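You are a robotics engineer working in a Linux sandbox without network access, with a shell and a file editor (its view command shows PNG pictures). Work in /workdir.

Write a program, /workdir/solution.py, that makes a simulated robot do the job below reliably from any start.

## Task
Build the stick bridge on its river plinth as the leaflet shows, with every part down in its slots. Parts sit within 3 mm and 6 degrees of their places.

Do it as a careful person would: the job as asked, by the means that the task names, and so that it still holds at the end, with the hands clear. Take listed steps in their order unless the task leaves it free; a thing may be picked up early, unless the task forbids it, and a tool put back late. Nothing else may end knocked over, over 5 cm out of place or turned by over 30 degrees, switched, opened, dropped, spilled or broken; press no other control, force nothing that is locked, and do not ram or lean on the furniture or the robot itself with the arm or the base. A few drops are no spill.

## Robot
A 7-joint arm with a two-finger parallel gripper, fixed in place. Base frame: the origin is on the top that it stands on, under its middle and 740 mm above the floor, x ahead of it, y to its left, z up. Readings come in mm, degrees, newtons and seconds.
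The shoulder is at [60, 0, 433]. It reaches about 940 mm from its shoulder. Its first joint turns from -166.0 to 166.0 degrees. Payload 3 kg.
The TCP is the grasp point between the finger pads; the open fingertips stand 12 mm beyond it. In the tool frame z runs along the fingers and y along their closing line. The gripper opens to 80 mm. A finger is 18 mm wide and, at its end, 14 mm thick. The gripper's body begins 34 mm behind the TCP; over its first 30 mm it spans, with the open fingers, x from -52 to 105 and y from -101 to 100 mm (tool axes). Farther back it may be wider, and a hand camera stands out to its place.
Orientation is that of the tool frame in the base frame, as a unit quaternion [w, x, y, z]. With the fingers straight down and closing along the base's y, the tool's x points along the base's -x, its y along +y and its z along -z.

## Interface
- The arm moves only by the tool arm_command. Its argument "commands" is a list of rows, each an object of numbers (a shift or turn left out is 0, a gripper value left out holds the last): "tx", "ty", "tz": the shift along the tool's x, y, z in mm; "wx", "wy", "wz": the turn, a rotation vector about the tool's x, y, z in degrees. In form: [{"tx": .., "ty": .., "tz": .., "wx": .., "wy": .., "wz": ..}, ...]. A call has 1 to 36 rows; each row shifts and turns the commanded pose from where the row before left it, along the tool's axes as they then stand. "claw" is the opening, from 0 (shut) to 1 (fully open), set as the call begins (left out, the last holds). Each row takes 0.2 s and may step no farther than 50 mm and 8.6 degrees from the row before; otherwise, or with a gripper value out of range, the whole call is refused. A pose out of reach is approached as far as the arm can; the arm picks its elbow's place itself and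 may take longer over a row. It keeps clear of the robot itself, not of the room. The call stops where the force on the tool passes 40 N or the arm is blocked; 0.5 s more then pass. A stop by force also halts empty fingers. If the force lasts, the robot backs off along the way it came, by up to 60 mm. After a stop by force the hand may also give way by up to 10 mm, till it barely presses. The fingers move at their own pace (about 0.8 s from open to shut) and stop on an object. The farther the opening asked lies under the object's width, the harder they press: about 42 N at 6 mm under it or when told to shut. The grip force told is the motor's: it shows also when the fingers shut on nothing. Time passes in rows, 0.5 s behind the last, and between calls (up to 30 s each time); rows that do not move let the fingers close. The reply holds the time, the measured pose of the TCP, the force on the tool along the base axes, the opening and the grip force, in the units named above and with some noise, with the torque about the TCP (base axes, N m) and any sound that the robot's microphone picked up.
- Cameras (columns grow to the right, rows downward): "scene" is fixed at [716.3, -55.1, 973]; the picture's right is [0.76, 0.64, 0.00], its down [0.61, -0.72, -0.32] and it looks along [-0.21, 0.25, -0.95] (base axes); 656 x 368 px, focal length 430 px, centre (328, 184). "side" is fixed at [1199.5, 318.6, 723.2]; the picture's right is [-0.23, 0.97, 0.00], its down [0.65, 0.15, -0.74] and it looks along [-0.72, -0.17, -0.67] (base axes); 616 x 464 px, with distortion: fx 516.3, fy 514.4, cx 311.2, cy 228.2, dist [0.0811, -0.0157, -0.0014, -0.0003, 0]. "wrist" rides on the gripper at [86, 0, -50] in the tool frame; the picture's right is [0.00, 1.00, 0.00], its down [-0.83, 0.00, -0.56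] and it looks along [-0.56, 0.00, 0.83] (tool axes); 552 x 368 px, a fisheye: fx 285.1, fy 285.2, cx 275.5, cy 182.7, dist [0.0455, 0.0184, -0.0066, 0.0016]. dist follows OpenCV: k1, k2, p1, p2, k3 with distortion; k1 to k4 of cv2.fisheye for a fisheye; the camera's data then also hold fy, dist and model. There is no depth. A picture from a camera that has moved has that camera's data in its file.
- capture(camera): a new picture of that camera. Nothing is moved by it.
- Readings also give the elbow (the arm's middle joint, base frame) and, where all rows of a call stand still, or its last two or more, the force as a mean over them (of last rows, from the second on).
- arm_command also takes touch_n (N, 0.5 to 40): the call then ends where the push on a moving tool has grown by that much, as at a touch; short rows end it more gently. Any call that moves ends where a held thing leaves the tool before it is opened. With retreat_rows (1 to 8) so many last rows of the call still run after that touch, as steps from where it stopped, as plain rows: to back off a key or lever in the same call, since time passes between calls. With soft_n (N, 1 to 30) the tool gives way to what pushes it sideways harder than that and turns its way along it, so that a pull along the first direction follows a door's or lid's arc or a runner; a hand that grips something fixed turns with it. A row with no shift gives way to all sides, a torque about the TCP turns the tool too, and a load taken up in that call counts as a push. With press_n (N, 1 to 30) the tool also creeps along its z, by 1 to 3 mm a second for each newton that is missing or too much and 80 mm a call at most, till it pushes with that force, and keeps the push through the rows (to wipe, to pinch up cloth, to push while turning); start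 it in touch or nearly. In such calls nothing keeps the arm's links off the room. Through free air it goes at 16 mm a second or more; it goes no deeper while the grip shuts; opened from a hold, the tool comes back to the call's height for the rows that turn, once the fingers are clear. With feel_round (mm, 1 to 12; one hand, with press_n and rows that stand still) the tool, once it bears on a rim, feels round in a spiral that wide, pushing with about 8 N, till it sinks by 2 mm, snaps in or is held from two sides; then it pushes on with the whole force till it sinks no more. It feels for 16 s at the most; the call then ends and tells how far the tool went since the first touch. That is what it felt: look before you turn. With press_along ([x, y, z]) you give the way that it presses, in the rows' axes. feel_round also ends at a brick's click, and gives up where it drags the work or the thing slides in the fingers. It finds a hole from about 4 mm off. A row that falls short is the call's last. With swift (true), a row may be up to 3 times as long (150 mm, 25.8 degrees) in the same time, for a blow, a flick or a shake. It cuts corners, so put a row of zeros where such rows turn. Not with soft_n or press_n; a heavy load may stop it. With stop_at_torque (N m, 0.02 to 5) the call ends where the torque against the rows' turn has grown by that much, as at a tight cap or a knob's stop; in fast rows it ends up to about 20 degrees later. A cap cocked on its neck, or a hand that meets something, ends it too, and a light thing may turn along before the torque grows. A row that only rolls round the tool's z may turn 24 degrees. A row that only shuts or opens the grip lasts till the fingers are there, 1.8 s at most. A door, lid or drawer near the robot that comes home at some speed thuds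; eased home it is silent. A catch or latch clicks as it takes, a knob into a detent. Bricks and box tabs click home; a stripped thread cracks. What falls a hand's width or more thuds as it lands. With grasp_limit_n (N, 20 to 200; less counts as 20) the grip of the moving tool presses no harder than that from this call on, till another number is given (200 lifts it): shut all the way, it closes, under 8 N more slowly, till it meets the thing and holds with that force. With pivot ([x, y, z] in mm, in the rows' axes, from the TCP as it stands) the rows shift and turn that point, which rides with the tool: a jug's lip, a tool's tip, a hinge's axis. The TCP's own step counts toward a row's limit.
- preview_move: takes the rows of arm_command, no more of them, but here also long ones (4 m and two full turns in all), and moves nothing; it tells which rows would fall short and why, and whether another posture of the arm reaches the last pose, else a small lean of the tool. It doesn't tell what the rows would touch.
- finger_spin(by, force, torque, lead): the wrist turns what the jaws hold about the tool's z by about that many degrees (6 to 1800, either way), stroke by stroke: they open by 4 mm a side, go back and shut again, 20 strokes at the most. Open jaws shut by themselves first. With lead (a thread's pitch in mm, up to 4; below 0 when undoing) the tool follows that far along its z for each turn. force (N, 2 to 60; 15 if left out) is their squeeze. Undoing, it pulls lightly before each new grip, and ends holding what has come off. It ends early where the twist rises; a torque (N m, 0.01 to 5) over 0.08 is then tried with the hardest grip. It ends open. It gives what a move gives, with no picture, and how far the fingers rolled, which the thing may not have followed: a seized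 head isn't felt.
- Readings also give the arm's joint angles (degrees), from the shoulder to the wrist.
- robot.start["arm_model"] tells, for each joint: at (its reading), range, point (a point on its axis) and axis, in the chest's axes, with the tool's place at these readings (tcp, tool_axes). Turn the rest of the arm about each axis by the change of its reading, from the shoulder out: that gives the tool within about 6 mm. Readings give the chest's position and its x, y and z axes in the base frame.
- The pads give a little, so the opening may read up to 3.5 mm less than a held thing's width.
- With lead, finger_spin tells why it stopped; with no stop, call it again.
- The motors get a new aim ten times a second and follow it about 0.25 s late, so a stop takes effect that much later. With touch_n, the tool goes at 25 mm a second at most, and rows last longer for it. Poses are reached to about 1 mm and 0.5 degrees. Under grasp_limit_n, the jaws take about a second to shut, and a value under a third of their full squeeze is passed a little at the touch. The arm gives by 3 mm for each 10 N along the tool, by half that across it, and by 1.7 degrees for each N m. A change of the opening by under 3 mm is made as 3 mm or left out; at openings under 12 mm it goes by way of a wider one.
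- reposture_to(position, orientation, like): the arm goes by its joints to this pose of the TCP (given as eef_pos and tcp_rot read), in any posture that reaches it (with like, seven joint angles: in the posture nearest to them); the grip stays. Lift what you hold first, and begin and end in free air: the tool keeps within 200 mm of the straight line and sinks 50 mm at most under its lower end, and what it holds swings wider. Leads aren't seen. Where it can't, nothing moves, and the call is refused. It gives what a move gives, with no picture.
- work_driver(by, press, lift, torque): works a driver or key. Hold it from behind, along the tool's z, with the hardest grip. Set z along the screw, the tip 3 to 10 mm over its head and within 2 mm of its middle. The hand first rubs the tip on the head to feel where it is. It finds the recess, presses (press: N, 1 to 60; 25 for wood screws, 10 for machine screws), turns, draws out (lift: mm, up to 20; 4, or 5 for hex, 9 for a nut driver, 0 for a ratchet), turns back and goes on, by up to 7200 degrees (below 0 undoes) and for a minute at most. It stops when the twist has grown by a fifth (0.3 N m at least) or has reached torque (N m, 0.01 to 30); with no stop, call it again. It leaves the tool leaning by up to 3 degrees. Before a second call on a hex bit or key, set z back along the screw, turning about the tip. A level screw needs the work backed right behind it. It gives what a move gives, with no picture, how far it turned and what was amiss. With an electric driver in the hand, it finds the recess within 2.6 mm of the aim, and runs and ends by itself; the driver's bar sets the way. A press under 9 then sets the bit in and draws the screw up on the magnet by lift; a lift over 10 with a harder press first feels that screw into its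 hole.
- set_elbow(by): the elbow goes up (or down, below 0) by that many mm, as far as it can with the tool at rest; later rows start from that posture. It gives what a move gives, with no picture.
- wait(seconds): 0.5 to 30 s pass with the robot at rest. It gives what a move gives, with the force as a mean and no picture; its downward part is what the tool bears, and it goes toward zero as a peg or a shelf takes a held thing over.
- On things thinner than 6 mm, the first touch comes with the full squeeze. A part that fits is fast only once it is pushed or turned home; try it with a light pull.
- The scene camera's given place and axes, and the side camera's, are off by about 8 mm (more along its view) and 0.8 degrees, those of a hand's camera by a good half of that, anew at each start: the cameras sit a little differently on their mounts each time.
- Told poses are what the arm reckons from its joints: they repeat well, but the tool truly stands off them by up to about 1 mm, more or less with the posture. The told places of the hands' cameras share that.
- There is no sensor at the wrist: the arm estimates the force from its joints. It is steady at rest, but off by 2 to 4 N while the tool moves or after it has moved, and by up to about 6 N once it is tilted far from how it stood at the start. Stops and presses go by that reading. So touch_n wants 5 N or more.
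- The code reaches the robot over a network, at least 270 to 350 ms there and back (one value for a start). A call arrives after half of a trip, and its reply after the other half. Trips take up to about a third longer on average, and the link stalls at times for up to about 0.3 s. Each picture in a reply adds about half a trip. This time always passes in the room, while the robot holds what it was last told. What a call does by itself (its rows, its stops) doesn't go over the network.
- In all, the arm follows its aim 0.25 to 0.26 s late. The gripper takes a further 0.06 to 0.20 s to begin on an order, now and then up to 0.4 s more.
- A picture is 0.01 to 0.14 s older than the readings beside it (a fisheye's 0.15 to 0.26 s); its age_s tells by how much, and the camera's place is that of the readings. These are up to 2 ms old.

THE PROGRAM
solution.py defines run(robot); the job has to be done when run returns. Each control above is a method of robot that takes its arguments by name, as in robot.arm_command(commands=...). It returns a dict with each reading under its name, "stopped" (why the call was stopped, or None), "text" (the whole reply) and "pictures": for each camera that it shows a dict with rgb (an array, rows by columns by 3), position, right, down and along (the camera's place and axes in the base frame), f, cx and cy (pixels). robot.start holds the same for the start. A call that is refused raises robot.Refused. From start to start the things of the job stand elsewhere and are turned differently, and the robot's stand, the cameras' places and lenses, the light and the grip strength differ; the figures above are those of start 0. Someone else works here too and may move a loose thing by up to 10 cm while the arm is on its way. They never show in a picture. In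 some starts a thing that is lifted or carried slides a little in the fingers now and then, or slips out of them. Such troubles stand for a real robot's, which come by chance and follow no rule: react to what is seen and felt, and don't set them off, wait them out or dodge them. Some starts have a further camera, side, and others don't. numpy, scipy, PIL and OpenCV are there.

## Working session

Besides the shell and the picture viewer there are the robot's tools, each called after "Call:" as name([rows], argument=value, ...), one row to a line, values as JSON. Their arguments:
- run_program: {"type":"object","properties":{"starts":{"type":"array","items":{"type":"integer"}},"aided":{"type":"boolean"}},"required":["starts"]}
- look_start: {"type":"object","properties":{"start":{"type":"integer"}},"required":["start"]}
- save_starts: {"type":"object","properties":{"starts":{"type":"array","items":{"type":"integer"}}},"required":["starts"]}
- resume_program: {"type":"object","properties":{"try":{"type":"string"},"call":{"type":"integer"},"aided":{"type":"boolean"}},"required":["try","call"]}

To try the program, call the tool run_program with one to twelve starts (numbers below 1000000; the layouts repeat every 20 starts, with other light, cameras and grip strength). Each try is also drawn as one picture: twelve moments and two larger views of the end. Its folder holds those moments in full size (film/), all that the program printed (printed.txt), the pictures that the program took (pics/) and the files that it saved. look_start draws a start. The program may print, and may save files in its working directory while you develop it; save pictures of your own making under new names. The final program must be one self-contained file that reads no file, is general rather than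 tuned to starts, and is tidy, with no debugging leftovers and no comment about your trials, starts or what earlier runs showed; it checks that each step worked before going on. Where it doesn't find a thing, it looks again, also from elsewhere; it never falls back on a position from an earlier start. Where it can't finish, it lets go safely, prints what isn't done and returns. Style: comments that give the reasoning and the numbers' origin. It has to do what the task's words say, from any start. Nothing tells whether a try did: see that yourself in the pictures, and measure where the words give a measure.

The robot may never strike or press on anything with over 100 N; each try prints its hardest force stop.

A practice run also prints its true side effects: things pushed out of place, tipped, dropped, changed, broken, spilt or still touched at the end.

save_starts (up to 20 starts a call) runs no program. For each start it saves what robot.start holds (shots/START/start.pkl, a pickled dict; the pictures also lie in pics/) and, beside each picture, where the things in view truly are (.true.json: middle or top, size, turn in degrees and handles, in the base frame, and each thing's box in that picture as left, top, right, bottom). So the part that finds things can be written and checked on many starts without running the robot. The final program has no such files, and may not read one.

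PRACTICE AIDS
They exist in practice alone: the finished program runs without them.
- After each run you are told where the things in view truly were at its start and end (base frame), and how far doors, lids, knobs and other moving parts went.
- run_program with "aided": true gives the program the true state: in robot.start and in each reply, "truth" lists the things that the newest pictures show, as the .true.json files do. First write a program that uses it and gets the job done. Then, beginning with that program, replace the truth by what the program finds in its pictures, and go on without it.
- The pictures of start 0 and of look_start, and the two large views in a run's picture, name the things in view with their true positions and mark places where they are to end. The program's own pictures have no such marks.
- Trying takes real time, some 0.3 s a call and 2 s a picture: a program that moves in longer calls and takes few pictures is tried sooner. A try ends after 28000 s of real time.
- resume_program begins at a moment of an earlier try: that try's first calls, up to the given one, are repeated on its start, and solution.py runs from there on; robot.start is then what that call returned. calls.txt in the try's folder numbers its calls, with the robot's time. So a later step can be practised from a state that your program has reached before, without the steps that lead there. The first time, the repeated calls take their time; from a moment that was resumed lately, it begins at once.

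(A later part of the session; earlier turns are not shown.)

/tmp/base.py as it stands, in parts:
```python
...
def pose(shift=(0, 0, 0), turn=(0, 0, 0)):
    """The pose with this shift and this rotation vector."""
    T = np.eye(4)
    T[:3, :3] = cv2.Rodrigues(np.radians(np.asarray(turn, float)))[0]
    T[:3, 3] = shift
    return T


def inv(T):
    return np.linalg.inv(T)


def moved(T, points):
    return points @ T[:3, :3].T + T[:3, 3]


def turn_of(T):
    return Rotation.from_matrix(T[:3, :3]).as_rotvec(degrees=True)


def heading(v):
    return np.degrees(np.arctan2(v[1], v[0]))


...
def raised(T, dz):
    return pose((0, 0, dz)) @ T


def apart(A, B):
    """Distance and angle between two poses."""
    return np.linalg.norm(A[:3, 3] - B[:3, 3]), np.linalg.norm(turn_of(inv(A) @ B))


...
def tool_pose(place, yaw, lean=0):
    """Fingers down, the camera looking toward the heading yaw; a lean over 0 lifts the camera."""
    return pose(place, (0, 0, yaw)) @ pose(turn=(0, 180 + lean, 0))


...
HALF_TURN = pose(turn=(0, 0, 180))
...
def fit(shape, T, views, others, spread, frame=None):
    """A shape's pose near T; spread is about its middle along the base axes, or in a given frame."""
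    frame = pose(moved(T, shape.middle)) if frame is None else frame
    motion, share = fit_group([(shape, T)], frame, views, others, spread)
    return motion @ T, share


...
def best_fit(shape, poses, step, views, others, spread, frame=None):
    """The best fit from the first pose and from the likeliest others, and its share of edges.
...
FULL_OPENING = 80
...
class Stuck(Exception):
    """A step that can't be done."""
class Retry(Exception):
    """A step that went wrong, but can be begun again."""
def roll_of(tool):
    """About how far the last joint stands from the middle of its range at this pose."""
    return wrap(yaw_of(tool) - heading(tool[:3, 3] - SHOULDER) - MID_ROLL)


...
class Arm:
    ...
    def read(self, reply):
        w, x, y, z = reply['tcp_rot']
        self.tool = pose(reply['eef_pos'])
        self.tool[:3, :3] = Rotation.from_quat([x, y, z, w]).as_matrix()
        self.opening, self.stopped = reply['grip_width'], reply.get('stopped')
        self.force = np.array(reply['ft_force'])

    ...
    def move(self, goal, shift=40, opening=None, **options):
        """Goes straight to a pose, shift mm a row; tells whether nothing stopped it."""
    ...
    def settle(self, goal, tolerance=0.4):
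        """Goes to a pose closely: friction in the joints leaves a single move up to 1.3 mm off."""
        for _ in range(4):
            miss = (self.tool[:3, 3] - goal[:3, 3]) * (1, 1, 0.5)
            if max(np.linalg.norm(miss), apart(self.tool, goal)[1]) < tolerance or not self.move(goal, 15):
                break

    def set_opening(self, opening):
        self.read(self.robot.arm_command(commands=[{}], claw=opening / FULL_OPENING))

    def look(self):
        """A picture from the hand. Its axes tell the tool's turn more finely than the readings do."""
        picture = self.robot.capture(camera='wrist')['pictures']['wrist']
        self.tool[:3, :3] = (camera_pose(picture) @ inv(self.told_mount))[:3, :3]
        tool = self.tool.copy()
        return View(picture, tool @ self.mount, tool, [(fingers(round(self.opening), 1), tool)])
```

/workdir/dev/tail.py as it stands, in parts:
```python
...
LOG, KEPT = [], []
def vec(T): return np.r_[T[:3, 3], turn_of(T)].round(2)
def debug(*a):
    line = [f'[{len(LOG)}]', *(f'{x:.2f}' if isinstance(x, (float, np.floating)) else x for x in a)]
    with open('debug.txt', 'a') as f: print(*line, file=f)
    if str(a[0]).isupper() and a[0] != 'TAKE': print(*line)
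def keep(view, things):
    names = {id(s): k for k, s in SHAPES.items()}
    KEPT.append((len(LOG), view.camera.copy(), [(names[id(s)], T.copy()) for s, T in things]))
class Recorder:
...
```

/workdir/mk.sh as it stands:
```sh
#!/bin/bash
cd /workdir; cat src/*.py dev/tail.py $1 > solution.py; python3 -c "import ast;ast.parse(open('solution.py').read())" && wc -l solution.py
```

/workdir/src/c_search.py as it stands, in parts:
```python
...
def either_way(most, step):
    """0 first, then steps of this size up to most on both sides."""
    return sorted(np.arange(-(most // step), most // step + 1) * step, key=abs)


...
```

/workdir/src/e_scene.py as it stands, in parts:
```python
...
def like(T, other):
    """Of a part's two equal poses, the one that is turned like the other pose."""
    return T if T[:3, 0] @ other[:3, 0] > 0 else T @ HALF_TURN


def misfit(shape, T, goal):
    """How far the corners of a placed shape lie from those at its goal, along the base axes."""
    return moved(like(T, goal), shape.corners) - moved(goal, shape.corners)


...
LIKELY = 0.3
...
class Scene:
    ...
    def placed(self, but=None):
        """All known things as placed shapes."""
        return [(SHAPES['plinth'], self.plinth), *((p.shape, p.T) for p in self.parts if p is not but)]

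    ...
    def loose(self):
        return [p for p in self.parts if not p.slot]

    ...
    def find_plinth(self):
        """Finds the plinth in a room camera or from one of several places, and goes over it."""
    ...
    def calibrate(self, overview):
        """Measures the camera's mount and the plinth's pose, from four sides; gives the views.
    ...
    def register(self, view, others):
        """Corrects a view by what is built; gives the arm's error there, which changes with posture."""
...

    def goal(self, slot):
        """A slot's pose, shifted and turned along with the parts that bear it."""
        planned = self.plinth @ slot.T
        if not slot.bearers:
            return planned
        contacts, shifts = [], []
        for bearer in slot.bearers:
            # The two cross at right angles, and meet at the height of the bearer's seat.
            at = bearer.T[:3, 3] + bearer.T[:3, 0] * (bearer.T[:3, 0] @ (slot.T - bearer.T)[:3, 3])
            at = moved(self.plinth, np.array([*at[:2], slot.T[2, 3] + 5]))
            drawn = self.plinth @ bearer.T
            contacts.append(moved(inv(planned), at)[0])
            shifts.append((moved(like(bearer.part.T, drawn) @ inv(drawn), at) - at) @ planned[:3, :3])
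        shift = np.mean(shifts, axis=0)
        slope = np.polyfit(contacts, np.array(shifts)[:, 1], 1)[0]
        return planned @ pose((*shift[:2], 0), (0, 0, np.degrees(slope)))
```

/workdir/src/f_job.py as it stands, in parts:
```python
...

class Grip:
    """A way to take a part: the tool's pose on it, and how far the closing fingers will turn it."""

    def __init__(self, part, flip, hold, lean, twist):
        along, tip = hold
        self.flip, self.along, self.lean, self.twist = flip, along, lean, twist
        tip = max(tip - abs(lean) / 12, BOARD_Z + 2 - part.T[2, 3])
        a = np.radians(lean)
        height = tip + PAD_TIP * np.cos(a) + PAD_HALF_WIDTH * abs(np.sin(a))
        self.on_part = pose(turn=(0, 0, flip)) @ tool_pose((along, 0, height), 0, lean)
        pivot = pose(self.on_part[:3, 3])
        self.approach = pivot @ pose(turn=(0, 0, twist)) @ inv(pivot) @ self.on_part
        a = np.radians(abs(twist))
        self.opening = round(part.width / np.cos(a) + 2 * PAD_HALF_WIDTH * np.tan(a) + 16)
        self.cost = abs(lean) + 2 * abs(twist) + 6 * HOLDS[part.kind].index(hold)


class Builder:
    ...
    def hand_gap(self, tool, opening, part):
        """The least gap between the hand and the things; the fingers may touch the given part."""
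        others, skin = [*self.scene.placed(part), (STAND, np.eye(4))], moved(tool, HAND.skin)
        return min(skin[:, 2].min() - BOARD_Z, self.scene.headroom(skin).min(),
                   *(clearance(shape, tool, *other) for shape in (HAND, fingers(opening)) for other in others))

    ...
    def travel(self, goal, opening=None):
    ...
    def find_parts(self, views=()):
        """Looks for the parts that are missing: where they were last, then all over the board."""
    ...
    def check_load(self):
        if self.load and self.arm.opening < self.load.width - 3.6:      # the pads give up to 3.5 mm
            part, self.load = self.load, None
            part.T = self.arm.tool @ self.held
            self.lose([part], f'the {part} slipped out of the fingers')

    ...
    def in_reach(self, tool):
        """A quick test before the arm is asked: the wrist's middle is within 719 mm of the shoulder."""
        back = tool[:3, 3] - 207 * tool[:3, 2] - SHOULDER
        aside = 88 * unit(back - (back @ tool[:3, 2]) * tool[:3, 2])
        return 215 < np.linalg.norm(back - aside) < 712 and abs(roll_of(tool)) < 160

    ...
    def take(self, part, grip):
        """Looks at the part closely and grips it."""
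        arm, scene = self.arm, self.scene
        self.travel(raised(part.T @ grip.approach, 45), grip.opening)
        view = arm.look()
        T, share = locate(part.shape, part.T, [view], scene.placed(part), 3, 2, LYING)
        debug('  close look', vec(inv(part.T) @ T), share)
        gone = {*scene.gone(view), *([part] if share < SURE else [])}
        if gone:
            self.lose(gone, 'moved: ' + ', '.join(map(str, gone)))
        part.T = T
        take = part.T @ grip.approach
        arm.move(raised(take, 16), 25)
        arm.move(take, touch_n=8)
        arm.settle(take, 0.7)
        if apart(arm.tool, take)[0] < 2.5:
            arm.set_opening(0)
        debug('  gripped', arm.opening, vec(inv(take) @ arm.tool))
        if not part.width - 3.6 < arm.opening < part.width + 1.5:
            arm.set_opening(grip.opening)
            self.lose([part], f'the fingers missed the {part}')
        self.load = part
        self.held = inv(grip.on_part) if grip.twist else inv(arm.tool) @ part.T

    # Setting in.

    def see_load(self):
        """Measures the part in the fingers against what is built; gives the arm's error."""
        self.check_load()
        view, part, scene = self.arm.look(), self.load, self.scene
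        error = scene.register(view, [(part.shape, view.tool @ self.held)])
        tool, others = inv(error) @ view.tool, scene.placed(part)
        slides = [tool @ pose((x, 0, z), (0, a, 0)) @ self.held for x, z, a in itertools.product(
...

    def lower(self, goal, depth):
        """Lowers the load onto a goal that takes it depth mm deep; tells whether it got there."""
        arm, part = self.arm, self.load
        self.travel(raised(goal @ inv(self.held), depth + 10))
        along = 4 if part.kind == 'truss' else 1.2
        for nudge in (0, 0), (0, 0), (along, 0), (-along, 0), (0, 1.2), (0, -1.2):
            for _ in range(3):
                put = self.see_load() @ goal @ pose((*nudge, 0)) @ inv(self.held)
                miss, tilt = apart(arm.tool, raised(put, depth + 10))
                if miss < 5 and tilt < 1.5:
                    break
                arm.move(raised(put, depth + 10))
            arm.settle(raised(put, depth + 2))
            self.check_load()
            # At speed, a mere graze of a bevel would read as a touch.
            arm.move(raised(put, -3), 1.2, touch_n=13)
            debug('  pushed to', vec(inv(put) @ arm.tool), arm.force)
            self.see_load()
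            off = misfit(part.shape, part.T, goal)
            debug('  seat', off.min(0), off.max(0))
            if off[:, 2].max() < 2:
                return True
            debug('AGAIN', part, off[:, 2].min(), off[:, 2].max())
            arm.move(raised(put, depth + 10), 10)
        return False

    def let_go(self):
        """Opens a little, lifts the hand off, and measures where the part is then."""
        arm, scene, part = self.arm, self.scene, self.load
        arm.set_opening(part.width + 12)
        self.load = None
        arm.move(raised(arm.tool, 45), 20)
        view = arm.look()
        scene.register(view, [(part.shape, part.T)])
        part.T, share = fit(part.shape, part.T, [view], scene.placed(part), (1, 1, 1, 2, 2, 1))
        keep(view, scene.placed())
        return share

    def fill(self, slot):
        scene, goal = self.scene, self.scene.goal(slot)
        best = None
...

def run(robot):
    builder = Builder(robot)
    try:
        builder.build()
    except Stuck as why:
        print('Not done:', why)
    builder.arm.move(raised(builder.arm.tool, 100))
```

View /tmp/v.png

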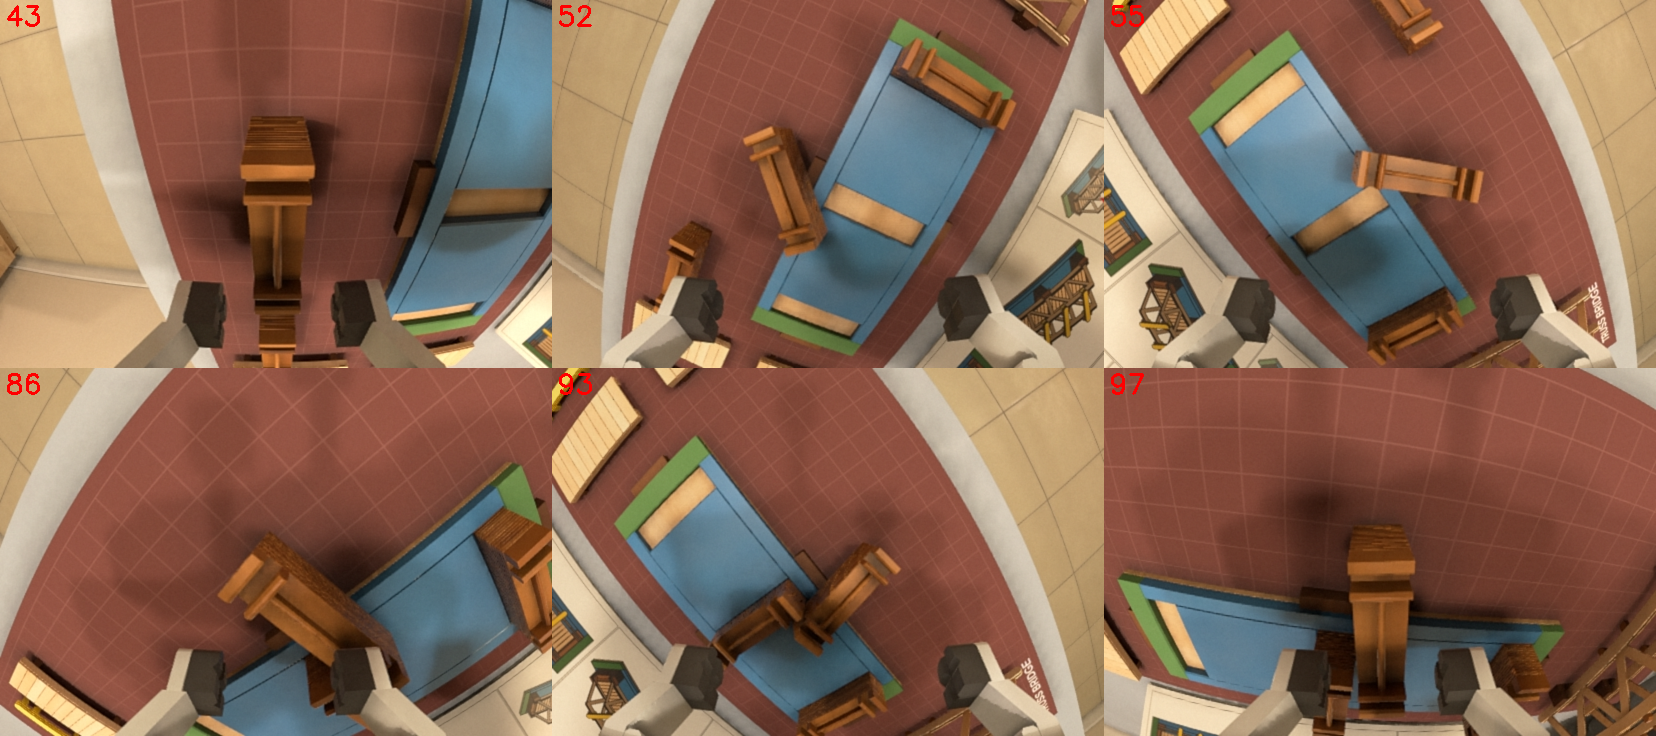

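```bash
cd /workdir && cp -r src bak/src_014 && python3 - <<'E'
s=open('src/f_job.py').read()
old=s[s.index("        self.load = part\n        self.held = inv(grip.on_part)"):s.index("    # Setting in.")]
new='''        # The pads have centred the part and squared it to themselves.
        held = inv(grip.on_part) if grip.twist else inv(arm.tool) @ part.T
        squared = turn_of(held @ grip.on_part) * (1, 0, 1)
        held = pose(turn=-squared) @ held
        held[1, 3] = inv(grip.on_part)[1, 3]
        self.load, self.held = part, held

'''
s=s.replace(old,new)
old=s[s.index("    def lower(self, goal, depth):"):s.index("def run(robot):")]
new='''    def lower(self, goal, depth):
        """Lowers the load into a slot that is so deep, till it is under the rim."""
        arm, part = self.arm, self.load
        self.travel(raised(goal @ inv(self.held), depth + 10))
        for nudge in NUDGES:
            for _ in range(3):
                put = self.see_load() @ goal @ pose((*nudge, 0)) @ inv(self.held)
                miss, tilt = apart(arm.tool, raised(put, depth + 10))
                if miss < 5 and tilt < 1.5:
                    break
                arm.move(raised(put, depth + 10))
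            arm.settle(raised(put, depth + 2))
            self.check_load()
            arm.move(raised(put, -1.5), 1.2, touch_n=8)       # slowly: at speed a graze reads as a touch
            debug('  pushed to', vec(inv(put) @ arm.tool), arm.force)
            self.see_load()
            off = misfit(part.shape, part.T, goal)
            debug('  seat', off.min(0), off.max(0))
            if off[:, 2].max() < depth - 1:
                return
            debug('AGAIN', part, off[:, 2].min(), off[:, 2].max())
            arm.move(raised(put, depth + 10), 10)
        raise Retry(f"the {part.kind} doesn't go in")

    def let_go(self):
        """Opens a little and lifts off. The arm is too stiff to follow a bevel, but a freed part does."""
        self.arm.set_opening(self.load.width + 12)
        self.load = None
        self.arm.move(raised(self.arm.tool, 45), 15)

    def look_across(self, part):
        """A picture of a part from its side."""
        place = moved(part.T, part.shape.middle) + (0, 0, 110)
        poses = [tool_pose(place, heading(part.T[:3, 1]) + flip, lean) for lean in (0, 15) for flip in (0, 180)]
        for T in sorted(poses, key=lambda T: abs(roll_of(T)) > 110):
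            if self.in_reach(T) and self.hand_gap(T, FULL_OPENING, None) > 10:
                with contextlib.suppress(Retry):
                    self.travel(T, FULL_OPENING)
                break
        return self.arm.look()

    def fill(self, slot):
        scene, goal = self.scene, self.scene.goal(slot)
        best = None
        for most in (1, 15, 45, np.inf):
            for part in sorted(scene.loose(), key=lambda p: apart(p.T, goal)[0]):
                if part.kind == slot.kind and not best:
                    plan = self.plan(part, [goal, goal @ HALF_TURN], most)
                    best = plan and (part, *plan)
        if not best:
            raise Stuck(f'no part for the {slot}')
        part, grip, goal = best
        debug('TAKE', part, 'for', slot, grip.flip, grip.along, grip.lean, grip.twist)
        self.take(part, grip)
        self.lower(goal, slot.depth)
        self.let_go()
        views = [self.arm.look(), self.look_across(part)]
        if not scene.check_seat(part, slot, views):
            raise Retry(f'the {slot} is not down in its slots')

    def build(self):
        scene = self.scene
        self.find_parts(scene.calibrate(scene.find_plinth()))
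        for slot in scene.slots:
            for _ in range(5):
                try:
                    self.find_parts() if self.last_seen else None
                    self.fill(slot)
                    break
                except Retry as why:
                    debug('RETRY', why)
                    if self.load:
                        raise Stuck(why)
            else:
                raise Stuck(f'the {slot} failed again and again')


'''
s=s.replace(old,new)
s=s.replace('''

class Grip:''','''NUDGES = ((0, 0), (0, 0), (0, 1.3), (0, -1.3), (2, 0), (-2, 0))      # of the aim, try after try


class Grip:''')
open('src/f_job.py','w').write(s)

s=open('src/e_scene.py').read()
s=s.replace('''    def goal(self, slot):''','''    def check_seat(self, part, slot, views):
        """Measures a part that was let go in a slot; if it is down in its place, it counts as built."""
        errors = [self.register(view, [(part.shape, part.T)]) for view in views]
        goal, others = like(self.goal(slot), part.T), self.placed(part)
        poses = [goal @ pose((x, y, z), (0, a, 0)) for x, y, z, a in itertools.product(
            either_way(3, 1), either_way(2, 1), range(8), either_way(4, 60 / part.shape.radius))]
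        part.T, share = best_fit(part.shape, poses, 1, views, others, (2, 2, 2, 3, 2, 2), goal)
        height = misfit(part.shape, part.T, goal)[:, 2].max()
        debug('  placed' if share > LIKELY and height < 2 else 'UNSEATED', slot, vec(inv(goal) @ part.T), height, share)
        for view in views:
            keep(view, self.placed(), view)
        if share < LIKELY or height > 2:
            return False
        # Down on its seat it lies level, but a truss may lean in its slots.
        x, y, _ = moved(inv(goal), part.T[:3, 3])
        lean, _, yaw = turn_of(inv(goal) @ part.T) * (part.kind == 'truss', 0, 1)
        spread = (1, 1, 0.1, 2 if part.kind == 'truss' else 0.1, 0.05, 1)
        part.T, share = fit(part.shape, goal @ pose((x, y, 0), (lean, 0, yaw)), views, others, spread, goal)
        debug('   level', vec(inv(goal) @ part.T), share)
        part.slot, slot.part = slot, part
        # The plinth has play in its cleats, and the pushes shift it.
        shift = np.mean([moved(error, goal[:3, 3]) - goal[:3, 3] for error in errors], axis=0) * (1, 1, 0)
        self.plinth = pose(shift) @ self.plinth
        for built in self.parts:
            built.T = pose(shift) @ built.T if built.slot else built.T
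        return True

    def goal(self, slot):''')
open('src/e_scene.py','w').write(s)
s=open('dev/tail.py').read()
s=s.replace('''def keep(view, things):
''','''def keep(view, things, *_):
    at = next(i + 1 for i, (n, k, r) in enumerate(LOG) if n == 'capture' and any(p is view.picture for p in r['pictures'].values()))
''').replace("KEPT.append((len(LOG),","KEPT.append((at,")
open('dev/tail.py','w').write(s)
E
sed -i 's/keep(view, self.placed(), view)/keep(view, self.placed())/' src/e_scene.py; ./mk.sh
```

```text
1258 solution.py
```

Call:
run_program(starts=[43,55,49,40,46,51,41,42])

```text
start 43: the program ran to its end; ended at 573 s after 362 calls; force stops 0; side effects: none; picture: runs/019_start43/film.png
truly, at the start (base frame, mm): bridge pier middle [466.0, 453.0, 39.0], turned -45.0 degrees; bridge pier middle [381.0, 368.0, 39.0], turned -45.0 degrees; bridge pier middle [296.0, 283.0, 39.0], turned -45.0 degrees; road deck middle [236.0, 205.0, 31.0], turned -45.0 degrees; road deck middle [338.0, 103.0, 31.0], turned -45.0 degrees; side truss middle [597.0, 457.0, 57.0], turned -45.0 degrees; side truss middle [643.0, 503.0, 57.0], turned -45.0 degrees; cross tie middle [189.0, 148.0, 26.0], turned -135.0 degrees; cross tie middle [281.0, 56.0, 26.0], turned -135.0 degrees; cross tie middle [199.0, 66.0, 26.0], turned -135.0 degrees; red craft board middle [441.0, 308.0, 18.0], turned -135.0 degrees; river plinth middle [473.0, 276.0, 25.0], turned -135.0 degrees
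truly, at the end (base frame, mm): bridge pier middle [563.0, 366.0, 41.0], turned 45.0 degrees; bridge pier middle [487.0, 289.0, 41.0], turned 45.0 degrees; bridge pier middle [394.0, 196.0, 43.0], turned 45.0 degrees; road deck middle [439.0, 241.0, 56.0], turned -135.0 degrees; road deck middle [533.0, 336.0, 46.0], turned -135.0 degrees; side truss middle [568.0, 271.0, 40.0], turned -136.0 degrees; side truss middle [505.0, 329.0, 64.0], turned -133.0 degrees; cross tie middle [518.0, 318.0, 70.0], turned -132.0 degrees; cross tie middle [613.0, 204.0, 7.0], turned -40.0 degrees; cross tie middle [506.0, 304.0, 74.0], turned -37.0 degrees; river plinth middle [474.0, 276.0, 25.0], turned -135.0 degrees; red craft board middle [441.0, 308.0, 18.0], turned -135.0 degrees; stick bridge leaflet middle [727.0, 155.0, 133.0], turned -140.0 degrees
[210] SLIDE tie [-4.32  0.08 -4.26 -0.11  7.96  0.1 ] 0.78
[212] SLIDE tie [ 2.05 -0.    5.48 -0.13  8.85  0.08] 0.96
[226] UNSEATED tie at (-57, 0, 88) of the plinth [ 1.24 -1.38  3.34  1.31 -1.72 -0.63] 4.82 0.20
[226] RETRY the tie at (-57, 0, 88) of the plinth is not down in its slots
[230] RETRY moved: tie at (513, 315, 111)
[306] UNSEATED tie at (-57, 0, 88) of the plinth [ 4.03  1.25 -1.73 -2.34  0.23  1.01] -1.30 0.27
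[306] RETRY the tie at (-57, 0, 88) of the plinth is not down in its slots
[310] RETRY moved: tie at (517, 314, 106)
Not done: no part for the tie at (-57, 0, 88) of the plinth
calls 362 pictures 89 previews 42 t [572.6] cpu 70

start 55: the program ran to its end; ended at 386 s after 253 calls; force stops 0; side effects: none; picture: runs/019_start55/film.png
truly, at the start (base frame, mm): bridge pier middle [650.0, 291.0, 39.0], turned -90.0 degrees; bridge pier middle [530.0, 291.0, 39.0], turned -90.0 degrees; bridge pier middle [410.0, 291.0, 39.0], turned -90.0 degrees; road deck middle [312.0, 278.0, 31.0], turned -90.0 degrees; road deck middle [312.0, 134.0, 31.0], turned -90.0 degrees; side truss middle [745.0, 201.0, 57.0], turned -90.0 degrees; side truss middle [810.0, 201.0, 57.0], turned -90.0 degrees; cross tie middle [238.0, 271.0, 26.0], turned 180.0 degrees; cross tie middle [238.0, 141.0, 26.0], turned -180.0 degrees; cross tie middle [188.0, 206.0, 26.0], turned 180.0 degrees; stick bridge leaflet middle [576.0, -114.0, 133.0], turned 168.0 degrees; river plinth middle [530.0, 161.0, 25.0], turned -180.0 degrees; red craft board middle [530.0, 206.0, 18.0], turned -180.0 degrees
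truly, at the end (base frame, mm): bridge pier middle [645.0, 161.0, 43.0], turned 0.0 degrees; bridge pier middle [530.0, 161.0, 43.0], turned 0.0 degrees; bridge pier middle [416.0, 161.0, 43.0], turned 0.0 degrees; road deck middle [473.0, 161.0, 57.0], turned 179.0 degrees; road deck middle [587.0, 162.0, 57.0], turned -180.0 degrees; side truss middle [530.0, 128.0, 83.0], turned -180.0 degrees; side truss middle [531.0, 194.0, 83.0], turned -180.0 degrees; cross tie middle [530.0, 162.0, 114.0], turned 179.0 degrees; cross tie middle [588.0, 162.0, 114.0], turned 180.0 degrees; cross tie middle [473.0, 161.0, 114.0], turned 0.0 degrees; river plinth middle [530.0, 161.0, 25.0], turned 180.0 degrees; red craft board middle [530.0, 206.0, 18.0], turned -180.0 degrees; stick bridge leaflet middle [576.0, -114.0, 133.0], turned 168.0 degrees
[212] SLIDE tie [ 4.45  0.54  2.73 -0.21  0.5   0.39] 0.98
calls 253 pictures 58 previews 14 t [386.3] cpu 35

start 49: the program ran to its end; ended at 399 s after 248 calls; force stops 0; side effects: none; picture: runs/019_start49/film.png
truly, at the start (base frame, mm): bridge pier middle [391.0, 300.0, 39.0], turned 180.0 degrees; bridge pier middle [391.0, 420.0, 39.0], turned 180.0 degrees; bridge pier middle [391.0, 540.0, 39.0], turned 180.0 degrees; road deck middle [378.0, 638.0, 31.0], turned 180.0 degrees; road deck middle [234.0, 638.0, 31.0], turned 180.0 degrees; side truss middle [301.0, 205.0, 57.0], turned 180.0 degrees; side truss middle [301.0, 140.0, 57.0], turned 180.0 degrees; cross tie middle [371.0, 712.0, 26.0], turned 90.0 degrees; cross tie middle [241.0, 712.0, 26.0], turned 90.0 degrees; cross tie middle [306.0, 762.0, 26.0], turned 90.0 degrees; red craft board middle [306.0, 420.0, 18.0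], turned 90.0 degrees; river plinth middle [261.0, 420.0, 25.0], turned 90.0 degrees
truly, at the end (base frame, mm): bridge pier middle [262.0, 307.0, 43.0], turned -90.0 degrees; bridge pier middle [262.0, 421.0, 43.0], turned -90.0 degrees; bridge pier middle [262.0, 535.0, 43.0], turned -90.0 degrees; road deck middle [262.0, 478.0, 57.0], turned 90.0 degrees; road deck middle [262.0, 364.0, 57.0], turned 90.0 degrees; side truss middle [229.0, 420.0, 83.0], turned -90.0 degrees; side truss middle [295.0, 421.0, 83.0], turned -90.0 degrees; cross tie middle [262.0, 364.0, 114.0], turned 90.0 degrees; cross tie middle [262.0, 420.0, 114.0], turned 90.0 degrees; cross tie middle [262.0, 477.0, 114.0], turned 90.0 degrees; river plinth middle [262.0, 420.0, 25.0], turned 90.0 degrees; red craft board middle [306.0, 420.0, 18.0], turned 90.0 degrees; stick bridge leaflet middle [-5.0, 470.0, 133.0], turned 83.0 degrees
calls 248 pictures 57 previews 12 t [398.6] cpu 33

start 40: the program ran to its end; ended at 398 s after 253 calls; force stops 0; side effects: none; picture: runs/019_start40/film.png
truly, at the start (base frame, mm): bridge pier middle [489.0, 77.0, 39.0], turned 135.0 degrees; bridge pier middle [573.0, 162.0, 39.0], turned 135.0 degrees; bridge pier middle [658.0, 247.0, 39.0], turned 135.0 degrees; road deck middle [718.0, 325.0, 31.0], turned 135.0 degrees; road deck middle [617.0, 427.0, 31.0], turned 135.0 degrees; side truss middle [358.0, 74.0, 57.0], turned 135.0 degrees; side truss middle [312.0, 28.0, 57.0], turned 135.0 degrees; cross tie middle [766.0, 383.0, 26.0], turned 45.0 degrees; cross tie middle [674.0, 474.0, 26.0], turned 45.0 degrees; cross tie middle [755.0, 464.0, 26.0], turned 45.0 degrees; red craft board middle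 [513.0, 222.0, 18.0], turned 45.0 degrees; river plinth middle [482.0, 254.0, 25.0], turned 45.0 degrees
truly, at the end (base frame, mm): bridge pier middle [402.0, 173.0, 43.0], turned -135.0 degrees; bridge pier middle [482.0, 253.0, 43.0], turned -135.0 degrees; bridge pier middle [563.0, 334.0, 43.0], turned -135.0 degrees; road deck middle [522.0, 293.0, 57.0], turned 45.0 degrees; road deck middle [442.0, 213.0, 57.0], turned 45.0 degrees; side truss middle [459.0, 277.0, 83.0], turned 45.0 degrees; side truss middle [505.0, 230.0, 83.0], turned 45.0 degrees; cross tie middle [442.0, 213.0, 114.0], turned 45.0 degrees; cross tie middle [482.0, 254.0, 114.0], turned 45.0 degrees; cross tie middle [523.0, 294.0, 114.0], turned 45.0 degrees; river plinth middle [482.0, 254.0, 25.0], turned 45.0 degrees; red craft board middle [513.0, 222.0, 18.0], turned 45.0 degrees; stick bridge leaflet middle [253.0, 444.0, 133.0], turned 42.0 degrees
[243] SLIDE tie [ 2.87 -0.3   2.18 -0.05  0.79 -0.2 ] 0.98
calls 253 pictures 57 previews 12 t [397.9] cpu 36

start 46: the program ran to its end; ended at 449 s after 290 calls; force stops 0; side effects: none; picture: runs/019_start46/film.png
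truly, at the start (base frame, mm): bridge pier middle [400.0, -241.0, 39.0], turned 90.0 degrees; bridge pier middle [520.0, -241.0, 39.0], turned 90.0 degrees; bridge pier middle [640.0, -241.0, 39.0], turned 90.0 degrees; road deck middle [738.0, -228.0, 31.0], turned 90.0 degrees; road deck middle [738.0, -84.0, 31.0], turned 90.0 degrees; side truss middle [305.0, -151.0, 57.0], turned 90.0 degrees; side truss middle [240.0, -151.0, 57.0], turned 90.0 degrees; cross tie middle [812.0, -221.0, 26.0], turned 0.0 degrees; cross tie middle [812.0, -91.0, 26.0], turned 0.0 degrees; cross tie middle [862.0, -156.0, 26.0], turned 0.0 degrees
truly, at the end (base frame, mm): bridge pier middle [406.0, -111.0, 43.0], turned 180.0 degrees; bridge pier middle [520.0, -111.0, 43.0], turned -180.0 degrees; bridge pier middle [634.0, -111.0, 43.0], turned 180.0 degrees; road deck middle [577.0, -112.0, 57.0], turned 0.0 degrees; road deck middle [463.0, -111.0, 57.0], turned 0.0 degrees; side truss middle [520.0, -78.0, 83.0], turned 0.0 degrees; side truss middle [521.0, -144.0, 83.0], turned 0.0 degrees; cross tie middle [464.0, -111.0, 114.0], turned 1.0 degrees; cross tie middle [520.0, -112.0, 114.0], turned 0.0 degrees; cross tie middle [578.0, -111.0, 114.0], turned 1.0 degrees; river plinth middle [520.0, -111.0, 25.0], turned 0.0 degrees; red craft board middle [520.0, -156.0, 18.0], turned 0.0 degrees; stick bridge leaflet middle [562.0, 194.0, 133.0], turned 7.0 degrees
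[113] RETRY moved: deck at (738, -228, 27)
[147] RETRY moved: truss at (305, -151, 27)
[189] RETRY moved: truss at (239, -151, 27)
[214] SLIDE truss [ 0.74  0.22  0.69 -0.    2.44  0.14] 0.62
calls 290 pictures 68 previews 23 t [449.0] cpu 58

start 51: the program ran to its end; ended at 409 s after 258 calls; force stops 0; side effects: none; picture: runs/019_start51/film.png
truly, at the start (base frame, mm): bridge pier middle [441.0, 300.0, 39.0], turned 180.0 degrees; bridge pier middle [441.0, 420.0, 39.0], turned 180.0 degrees; bridge pier middle [441.0, 540.0, 39.0], turned 180.0 degrees; road deck middle [428.0, 638.0, 31.0], turned 180.0 degrees; road deck middle [284.0, 638.0, 31.0], turned 180.0 degrees; side truss middle [351.0, 205.0, 57.0], turned 180.0 degrees; side truss middle [351.0, 140.0, 57.0], turned 180.0 degrees; cross tie middle [421.0, 712.0, 26.0], turned 90.0 degrees; cross tie middle [291.0, 712.0, 26.0], turned 90.0 degrees; cross tie middle [356.0, 762.0, 26.0], turned 90.0 degrees; red craft board middle [356.0, 420.0, 18.0], turned 90.0 degrees; river plinth middle [311.0, 420.0, 25.0], turned 90.0 degrees
truly, at the end (base frame, mm): bridge pier middle [311.0, 307.0, 43.0], turned -90.0 degrees; bridge pier middle [311.0, 420.0, 43.0], turned -90.0 degrees; bridge pier middle [312.0, 535.0, 43.0], turned -90.0 degrees; road deck middle [311.0, 478.0, 57.0], turned 90.0 degrees; road deck middle [311.0, 363.0, 57.0], turned 90.0 degrees; side truss middle [279.0, 420.0, 83.0], turned -90.0 degrees; side truss middle [345.0, 420.0, 83.0], turned -90.0 degrees; cross tie middle [312.0, 363.0, 114.0], turned 90.0 degrees; cross tie middle [312.0, 421.0, 114.0], turned 90.0 degrees; cross tie middle [312.0, 477.0, 114.0], turned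 90.0 degrees; river plinth middle [311.0, 420.0, 25.0], turned 90.0 degrees; red craft board middle [356.0, 420.0, 18.0], turned 90.0 degrees; stick bridge leaflet middle [33.0, 508.0, 133.0], turned 91.0 degrees
[206] RETRY moved: tie at (421, 714, 18)
[248] SLIDE tie [ 2.16 -0.13  0.58  0.19  0.58 -0.26] 0.98
calls 258 pictures 60 previews 15 t [408.8] cpu 35

start 41: the program ran to its end; ended at 582 s after 381 calls; force stops 0; side effects: none; picture: runs/019_start41/film.png
truly, at the start (base frame, mm): bridge pier middle [466.0, 453.0, 39.0], turned -45.0 degrees; bridge pier middle [381.0, 368.0, 39.0], turned -45.0 degrees; bridge pier middle [296.0, 283.0, 39.0], turned -45.0 degrees; road deck middle [236.0, 205.0, 31.0], turned -45.0 degrees; road deck middle [338.0, 103.0, 31.0], turned -45.0 degrees; side truss middle [597.0, 457.0, 57.0], turned -45.0 degrees; side truss middle [643.0, 503.0, 57.0], turned -45.0 degrees; cross tie middle [189.0, 148.0, 26.0], turned -135.0 degrees; cross tie middle [281.0, 56.0, 26.0], turned -135.0 degrees; cross tie middle [199.0, 66.0, 26.0], turned -135.0 degrees
truly, at the end (base frame, mm): bridge pier middle [563.0, 366.0, 41.0], turned 45.0 degrees; bridge pier middle [486.0, 289.0, 41.0], turned 45.0 degrees; bridge pier middle [393.0, 196.0, 43.0], turned 45.0 degrees; road deck middle [436.0, 241.0, 56.0], turned -134.0 degrees; road deck middle [534.0, 336.0, 47.0], turned -135.0 degrees; side truss middle [575.0, 274.0, 29.0], turned -136.0 degrees; side truss middle [508.0, 334.0, 64.0], turned -132.0 degrees; cross tie middle [516.0, 313.0, 69.0], turned -134.0 degrees; cross tie middle [591.0, 197.0, 7.0], turned 143.0 degrees; cross tie middle [515.0, 313.0, 83.0], turned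 -135.0 degrees; river plinth middle [473.0, 277.0, 25.0], turned -135.0 degrees; red craft board middle [441.0, 308.0, 18.0], turned -135.0 degrees; stick bridge leaflet middle [761.0, 169.0, 133.0], turned -132.0 degrees
[100] RETRY the deck at (339, 103, 77) slipped out of the fingers
[163] SLIDE truss [ 0.09  0.09  1.6  -0.27  2.51  0.01] 0.60
[188] SLIDE truss [ 0.37  0.05  1.05 -0.61  2.82  0.07] 0.65
[236] SLIDE tie [-4.91 -0.   -2.06 -0.11  9.85  0.05] 0.94
[243] SLIDE tie [ 0.55  0.    2.96 -0.08  5.46  0.05] 0.98
[249] UNSEATED tie at (-57, 0, 88) of the plinth [ 0.36  2.07 -1.38 -2.46  0.1  -1.04] -1.06 0.21
[249] RETRY the tie at (-57, 0, 88) of the plinth is not down in its slots
[253] RETRY moved: tie at (515, 319, 106)
[326] UNSEATED tie at (-57, 0, 88) of the plinth [ 4.2  -1.43 -0.09 -2.51  5.5   0.6 ] 4.53 0.29
[326] RETRY the tie at (-57, 0, 88) of the plinth is not down in its slots
[330] RETRY moved: tie at (516, 314, 108)
Not done: no part for the tie at (-57, 0, 88) of the plinth
calls 381 pictures 93 previews 45 t [581.6] cpu 67

start 42: the program ran to its end; ended at 397 s after 253 calls; force stops 0; side effects: none; picture: runs/019_start42/film.png
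truly, at the start (base frame, mm): bridge pier middle [489.0, 77.0, 39.0], turned 135.0 degrees; bridge pier middle [573.0, 162.0, 39.0], turned 135.0 degrees; bridge pier middle [658.0, 247.0, 39.0], turned 135.0 degrees; road deck middle [718.0, 325.0, 31.0], turned 135.0 degrees; road deck middle [617.0, 427.0, 31.0], turned 135.0 degrees; side truss middle [358.0, 74.0, 57.0], turned 135.0 degrees; side truss middle [312.0, 28.0, 57.0], turned 135.0 degrees; cross tie middle [766.0, 383.0, 26.0], turned 45.0 degrees; cross tie middle [674.0, 474.0, 26.0], turned 45.0 degrees; cross tie middle [755.0, 464.0, 26.0], turned 45.0 degrees; red craft board middle [513.0, 222.0, 18.0], turned 45.0 degrees
truly, at the end (base frame, mm): bridge pier middle [401.0, 174.0, 43.0], turned -135.0 degrees; bridge pier middle [482.0, 254.0, 43.0], turned -135.0 degrees; bridge pier middle [563.0, 334.0, 43.0], turned -135.0 degrees; road deck middle [523.0, 294.0, 57.0], turned 45.0 degrees; road deck middle [441.0, 214.0, 57.0], turned 45.0 degrees; side truss middle [459.0, 278.0, 83.0], turned 45.0 degrees; side truss middle [506.0, 231.0, 83.0], turned 45.0 degrees; cross tie middle [442.0, 215.0, 114.0], turned 45.0 degrees; cross tie middle [483.0, 255.0, 114.0], turned 45.0 degrees; cross tie middle [523.0, 294.0, 114.0], turned 45.0 degrees; river plinth middle [482.0, 254.0, 25.0], turned 45.0 degrees; red craft board middle [513.0, 222.0, 18.0], turned 45.0 degrees; stick bridge leaflet middle [324.0, 446.0, 133.0], turned 46.0 degrees
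calls 253 pictures 58 previews 12 t [396.3] cpu 33
```

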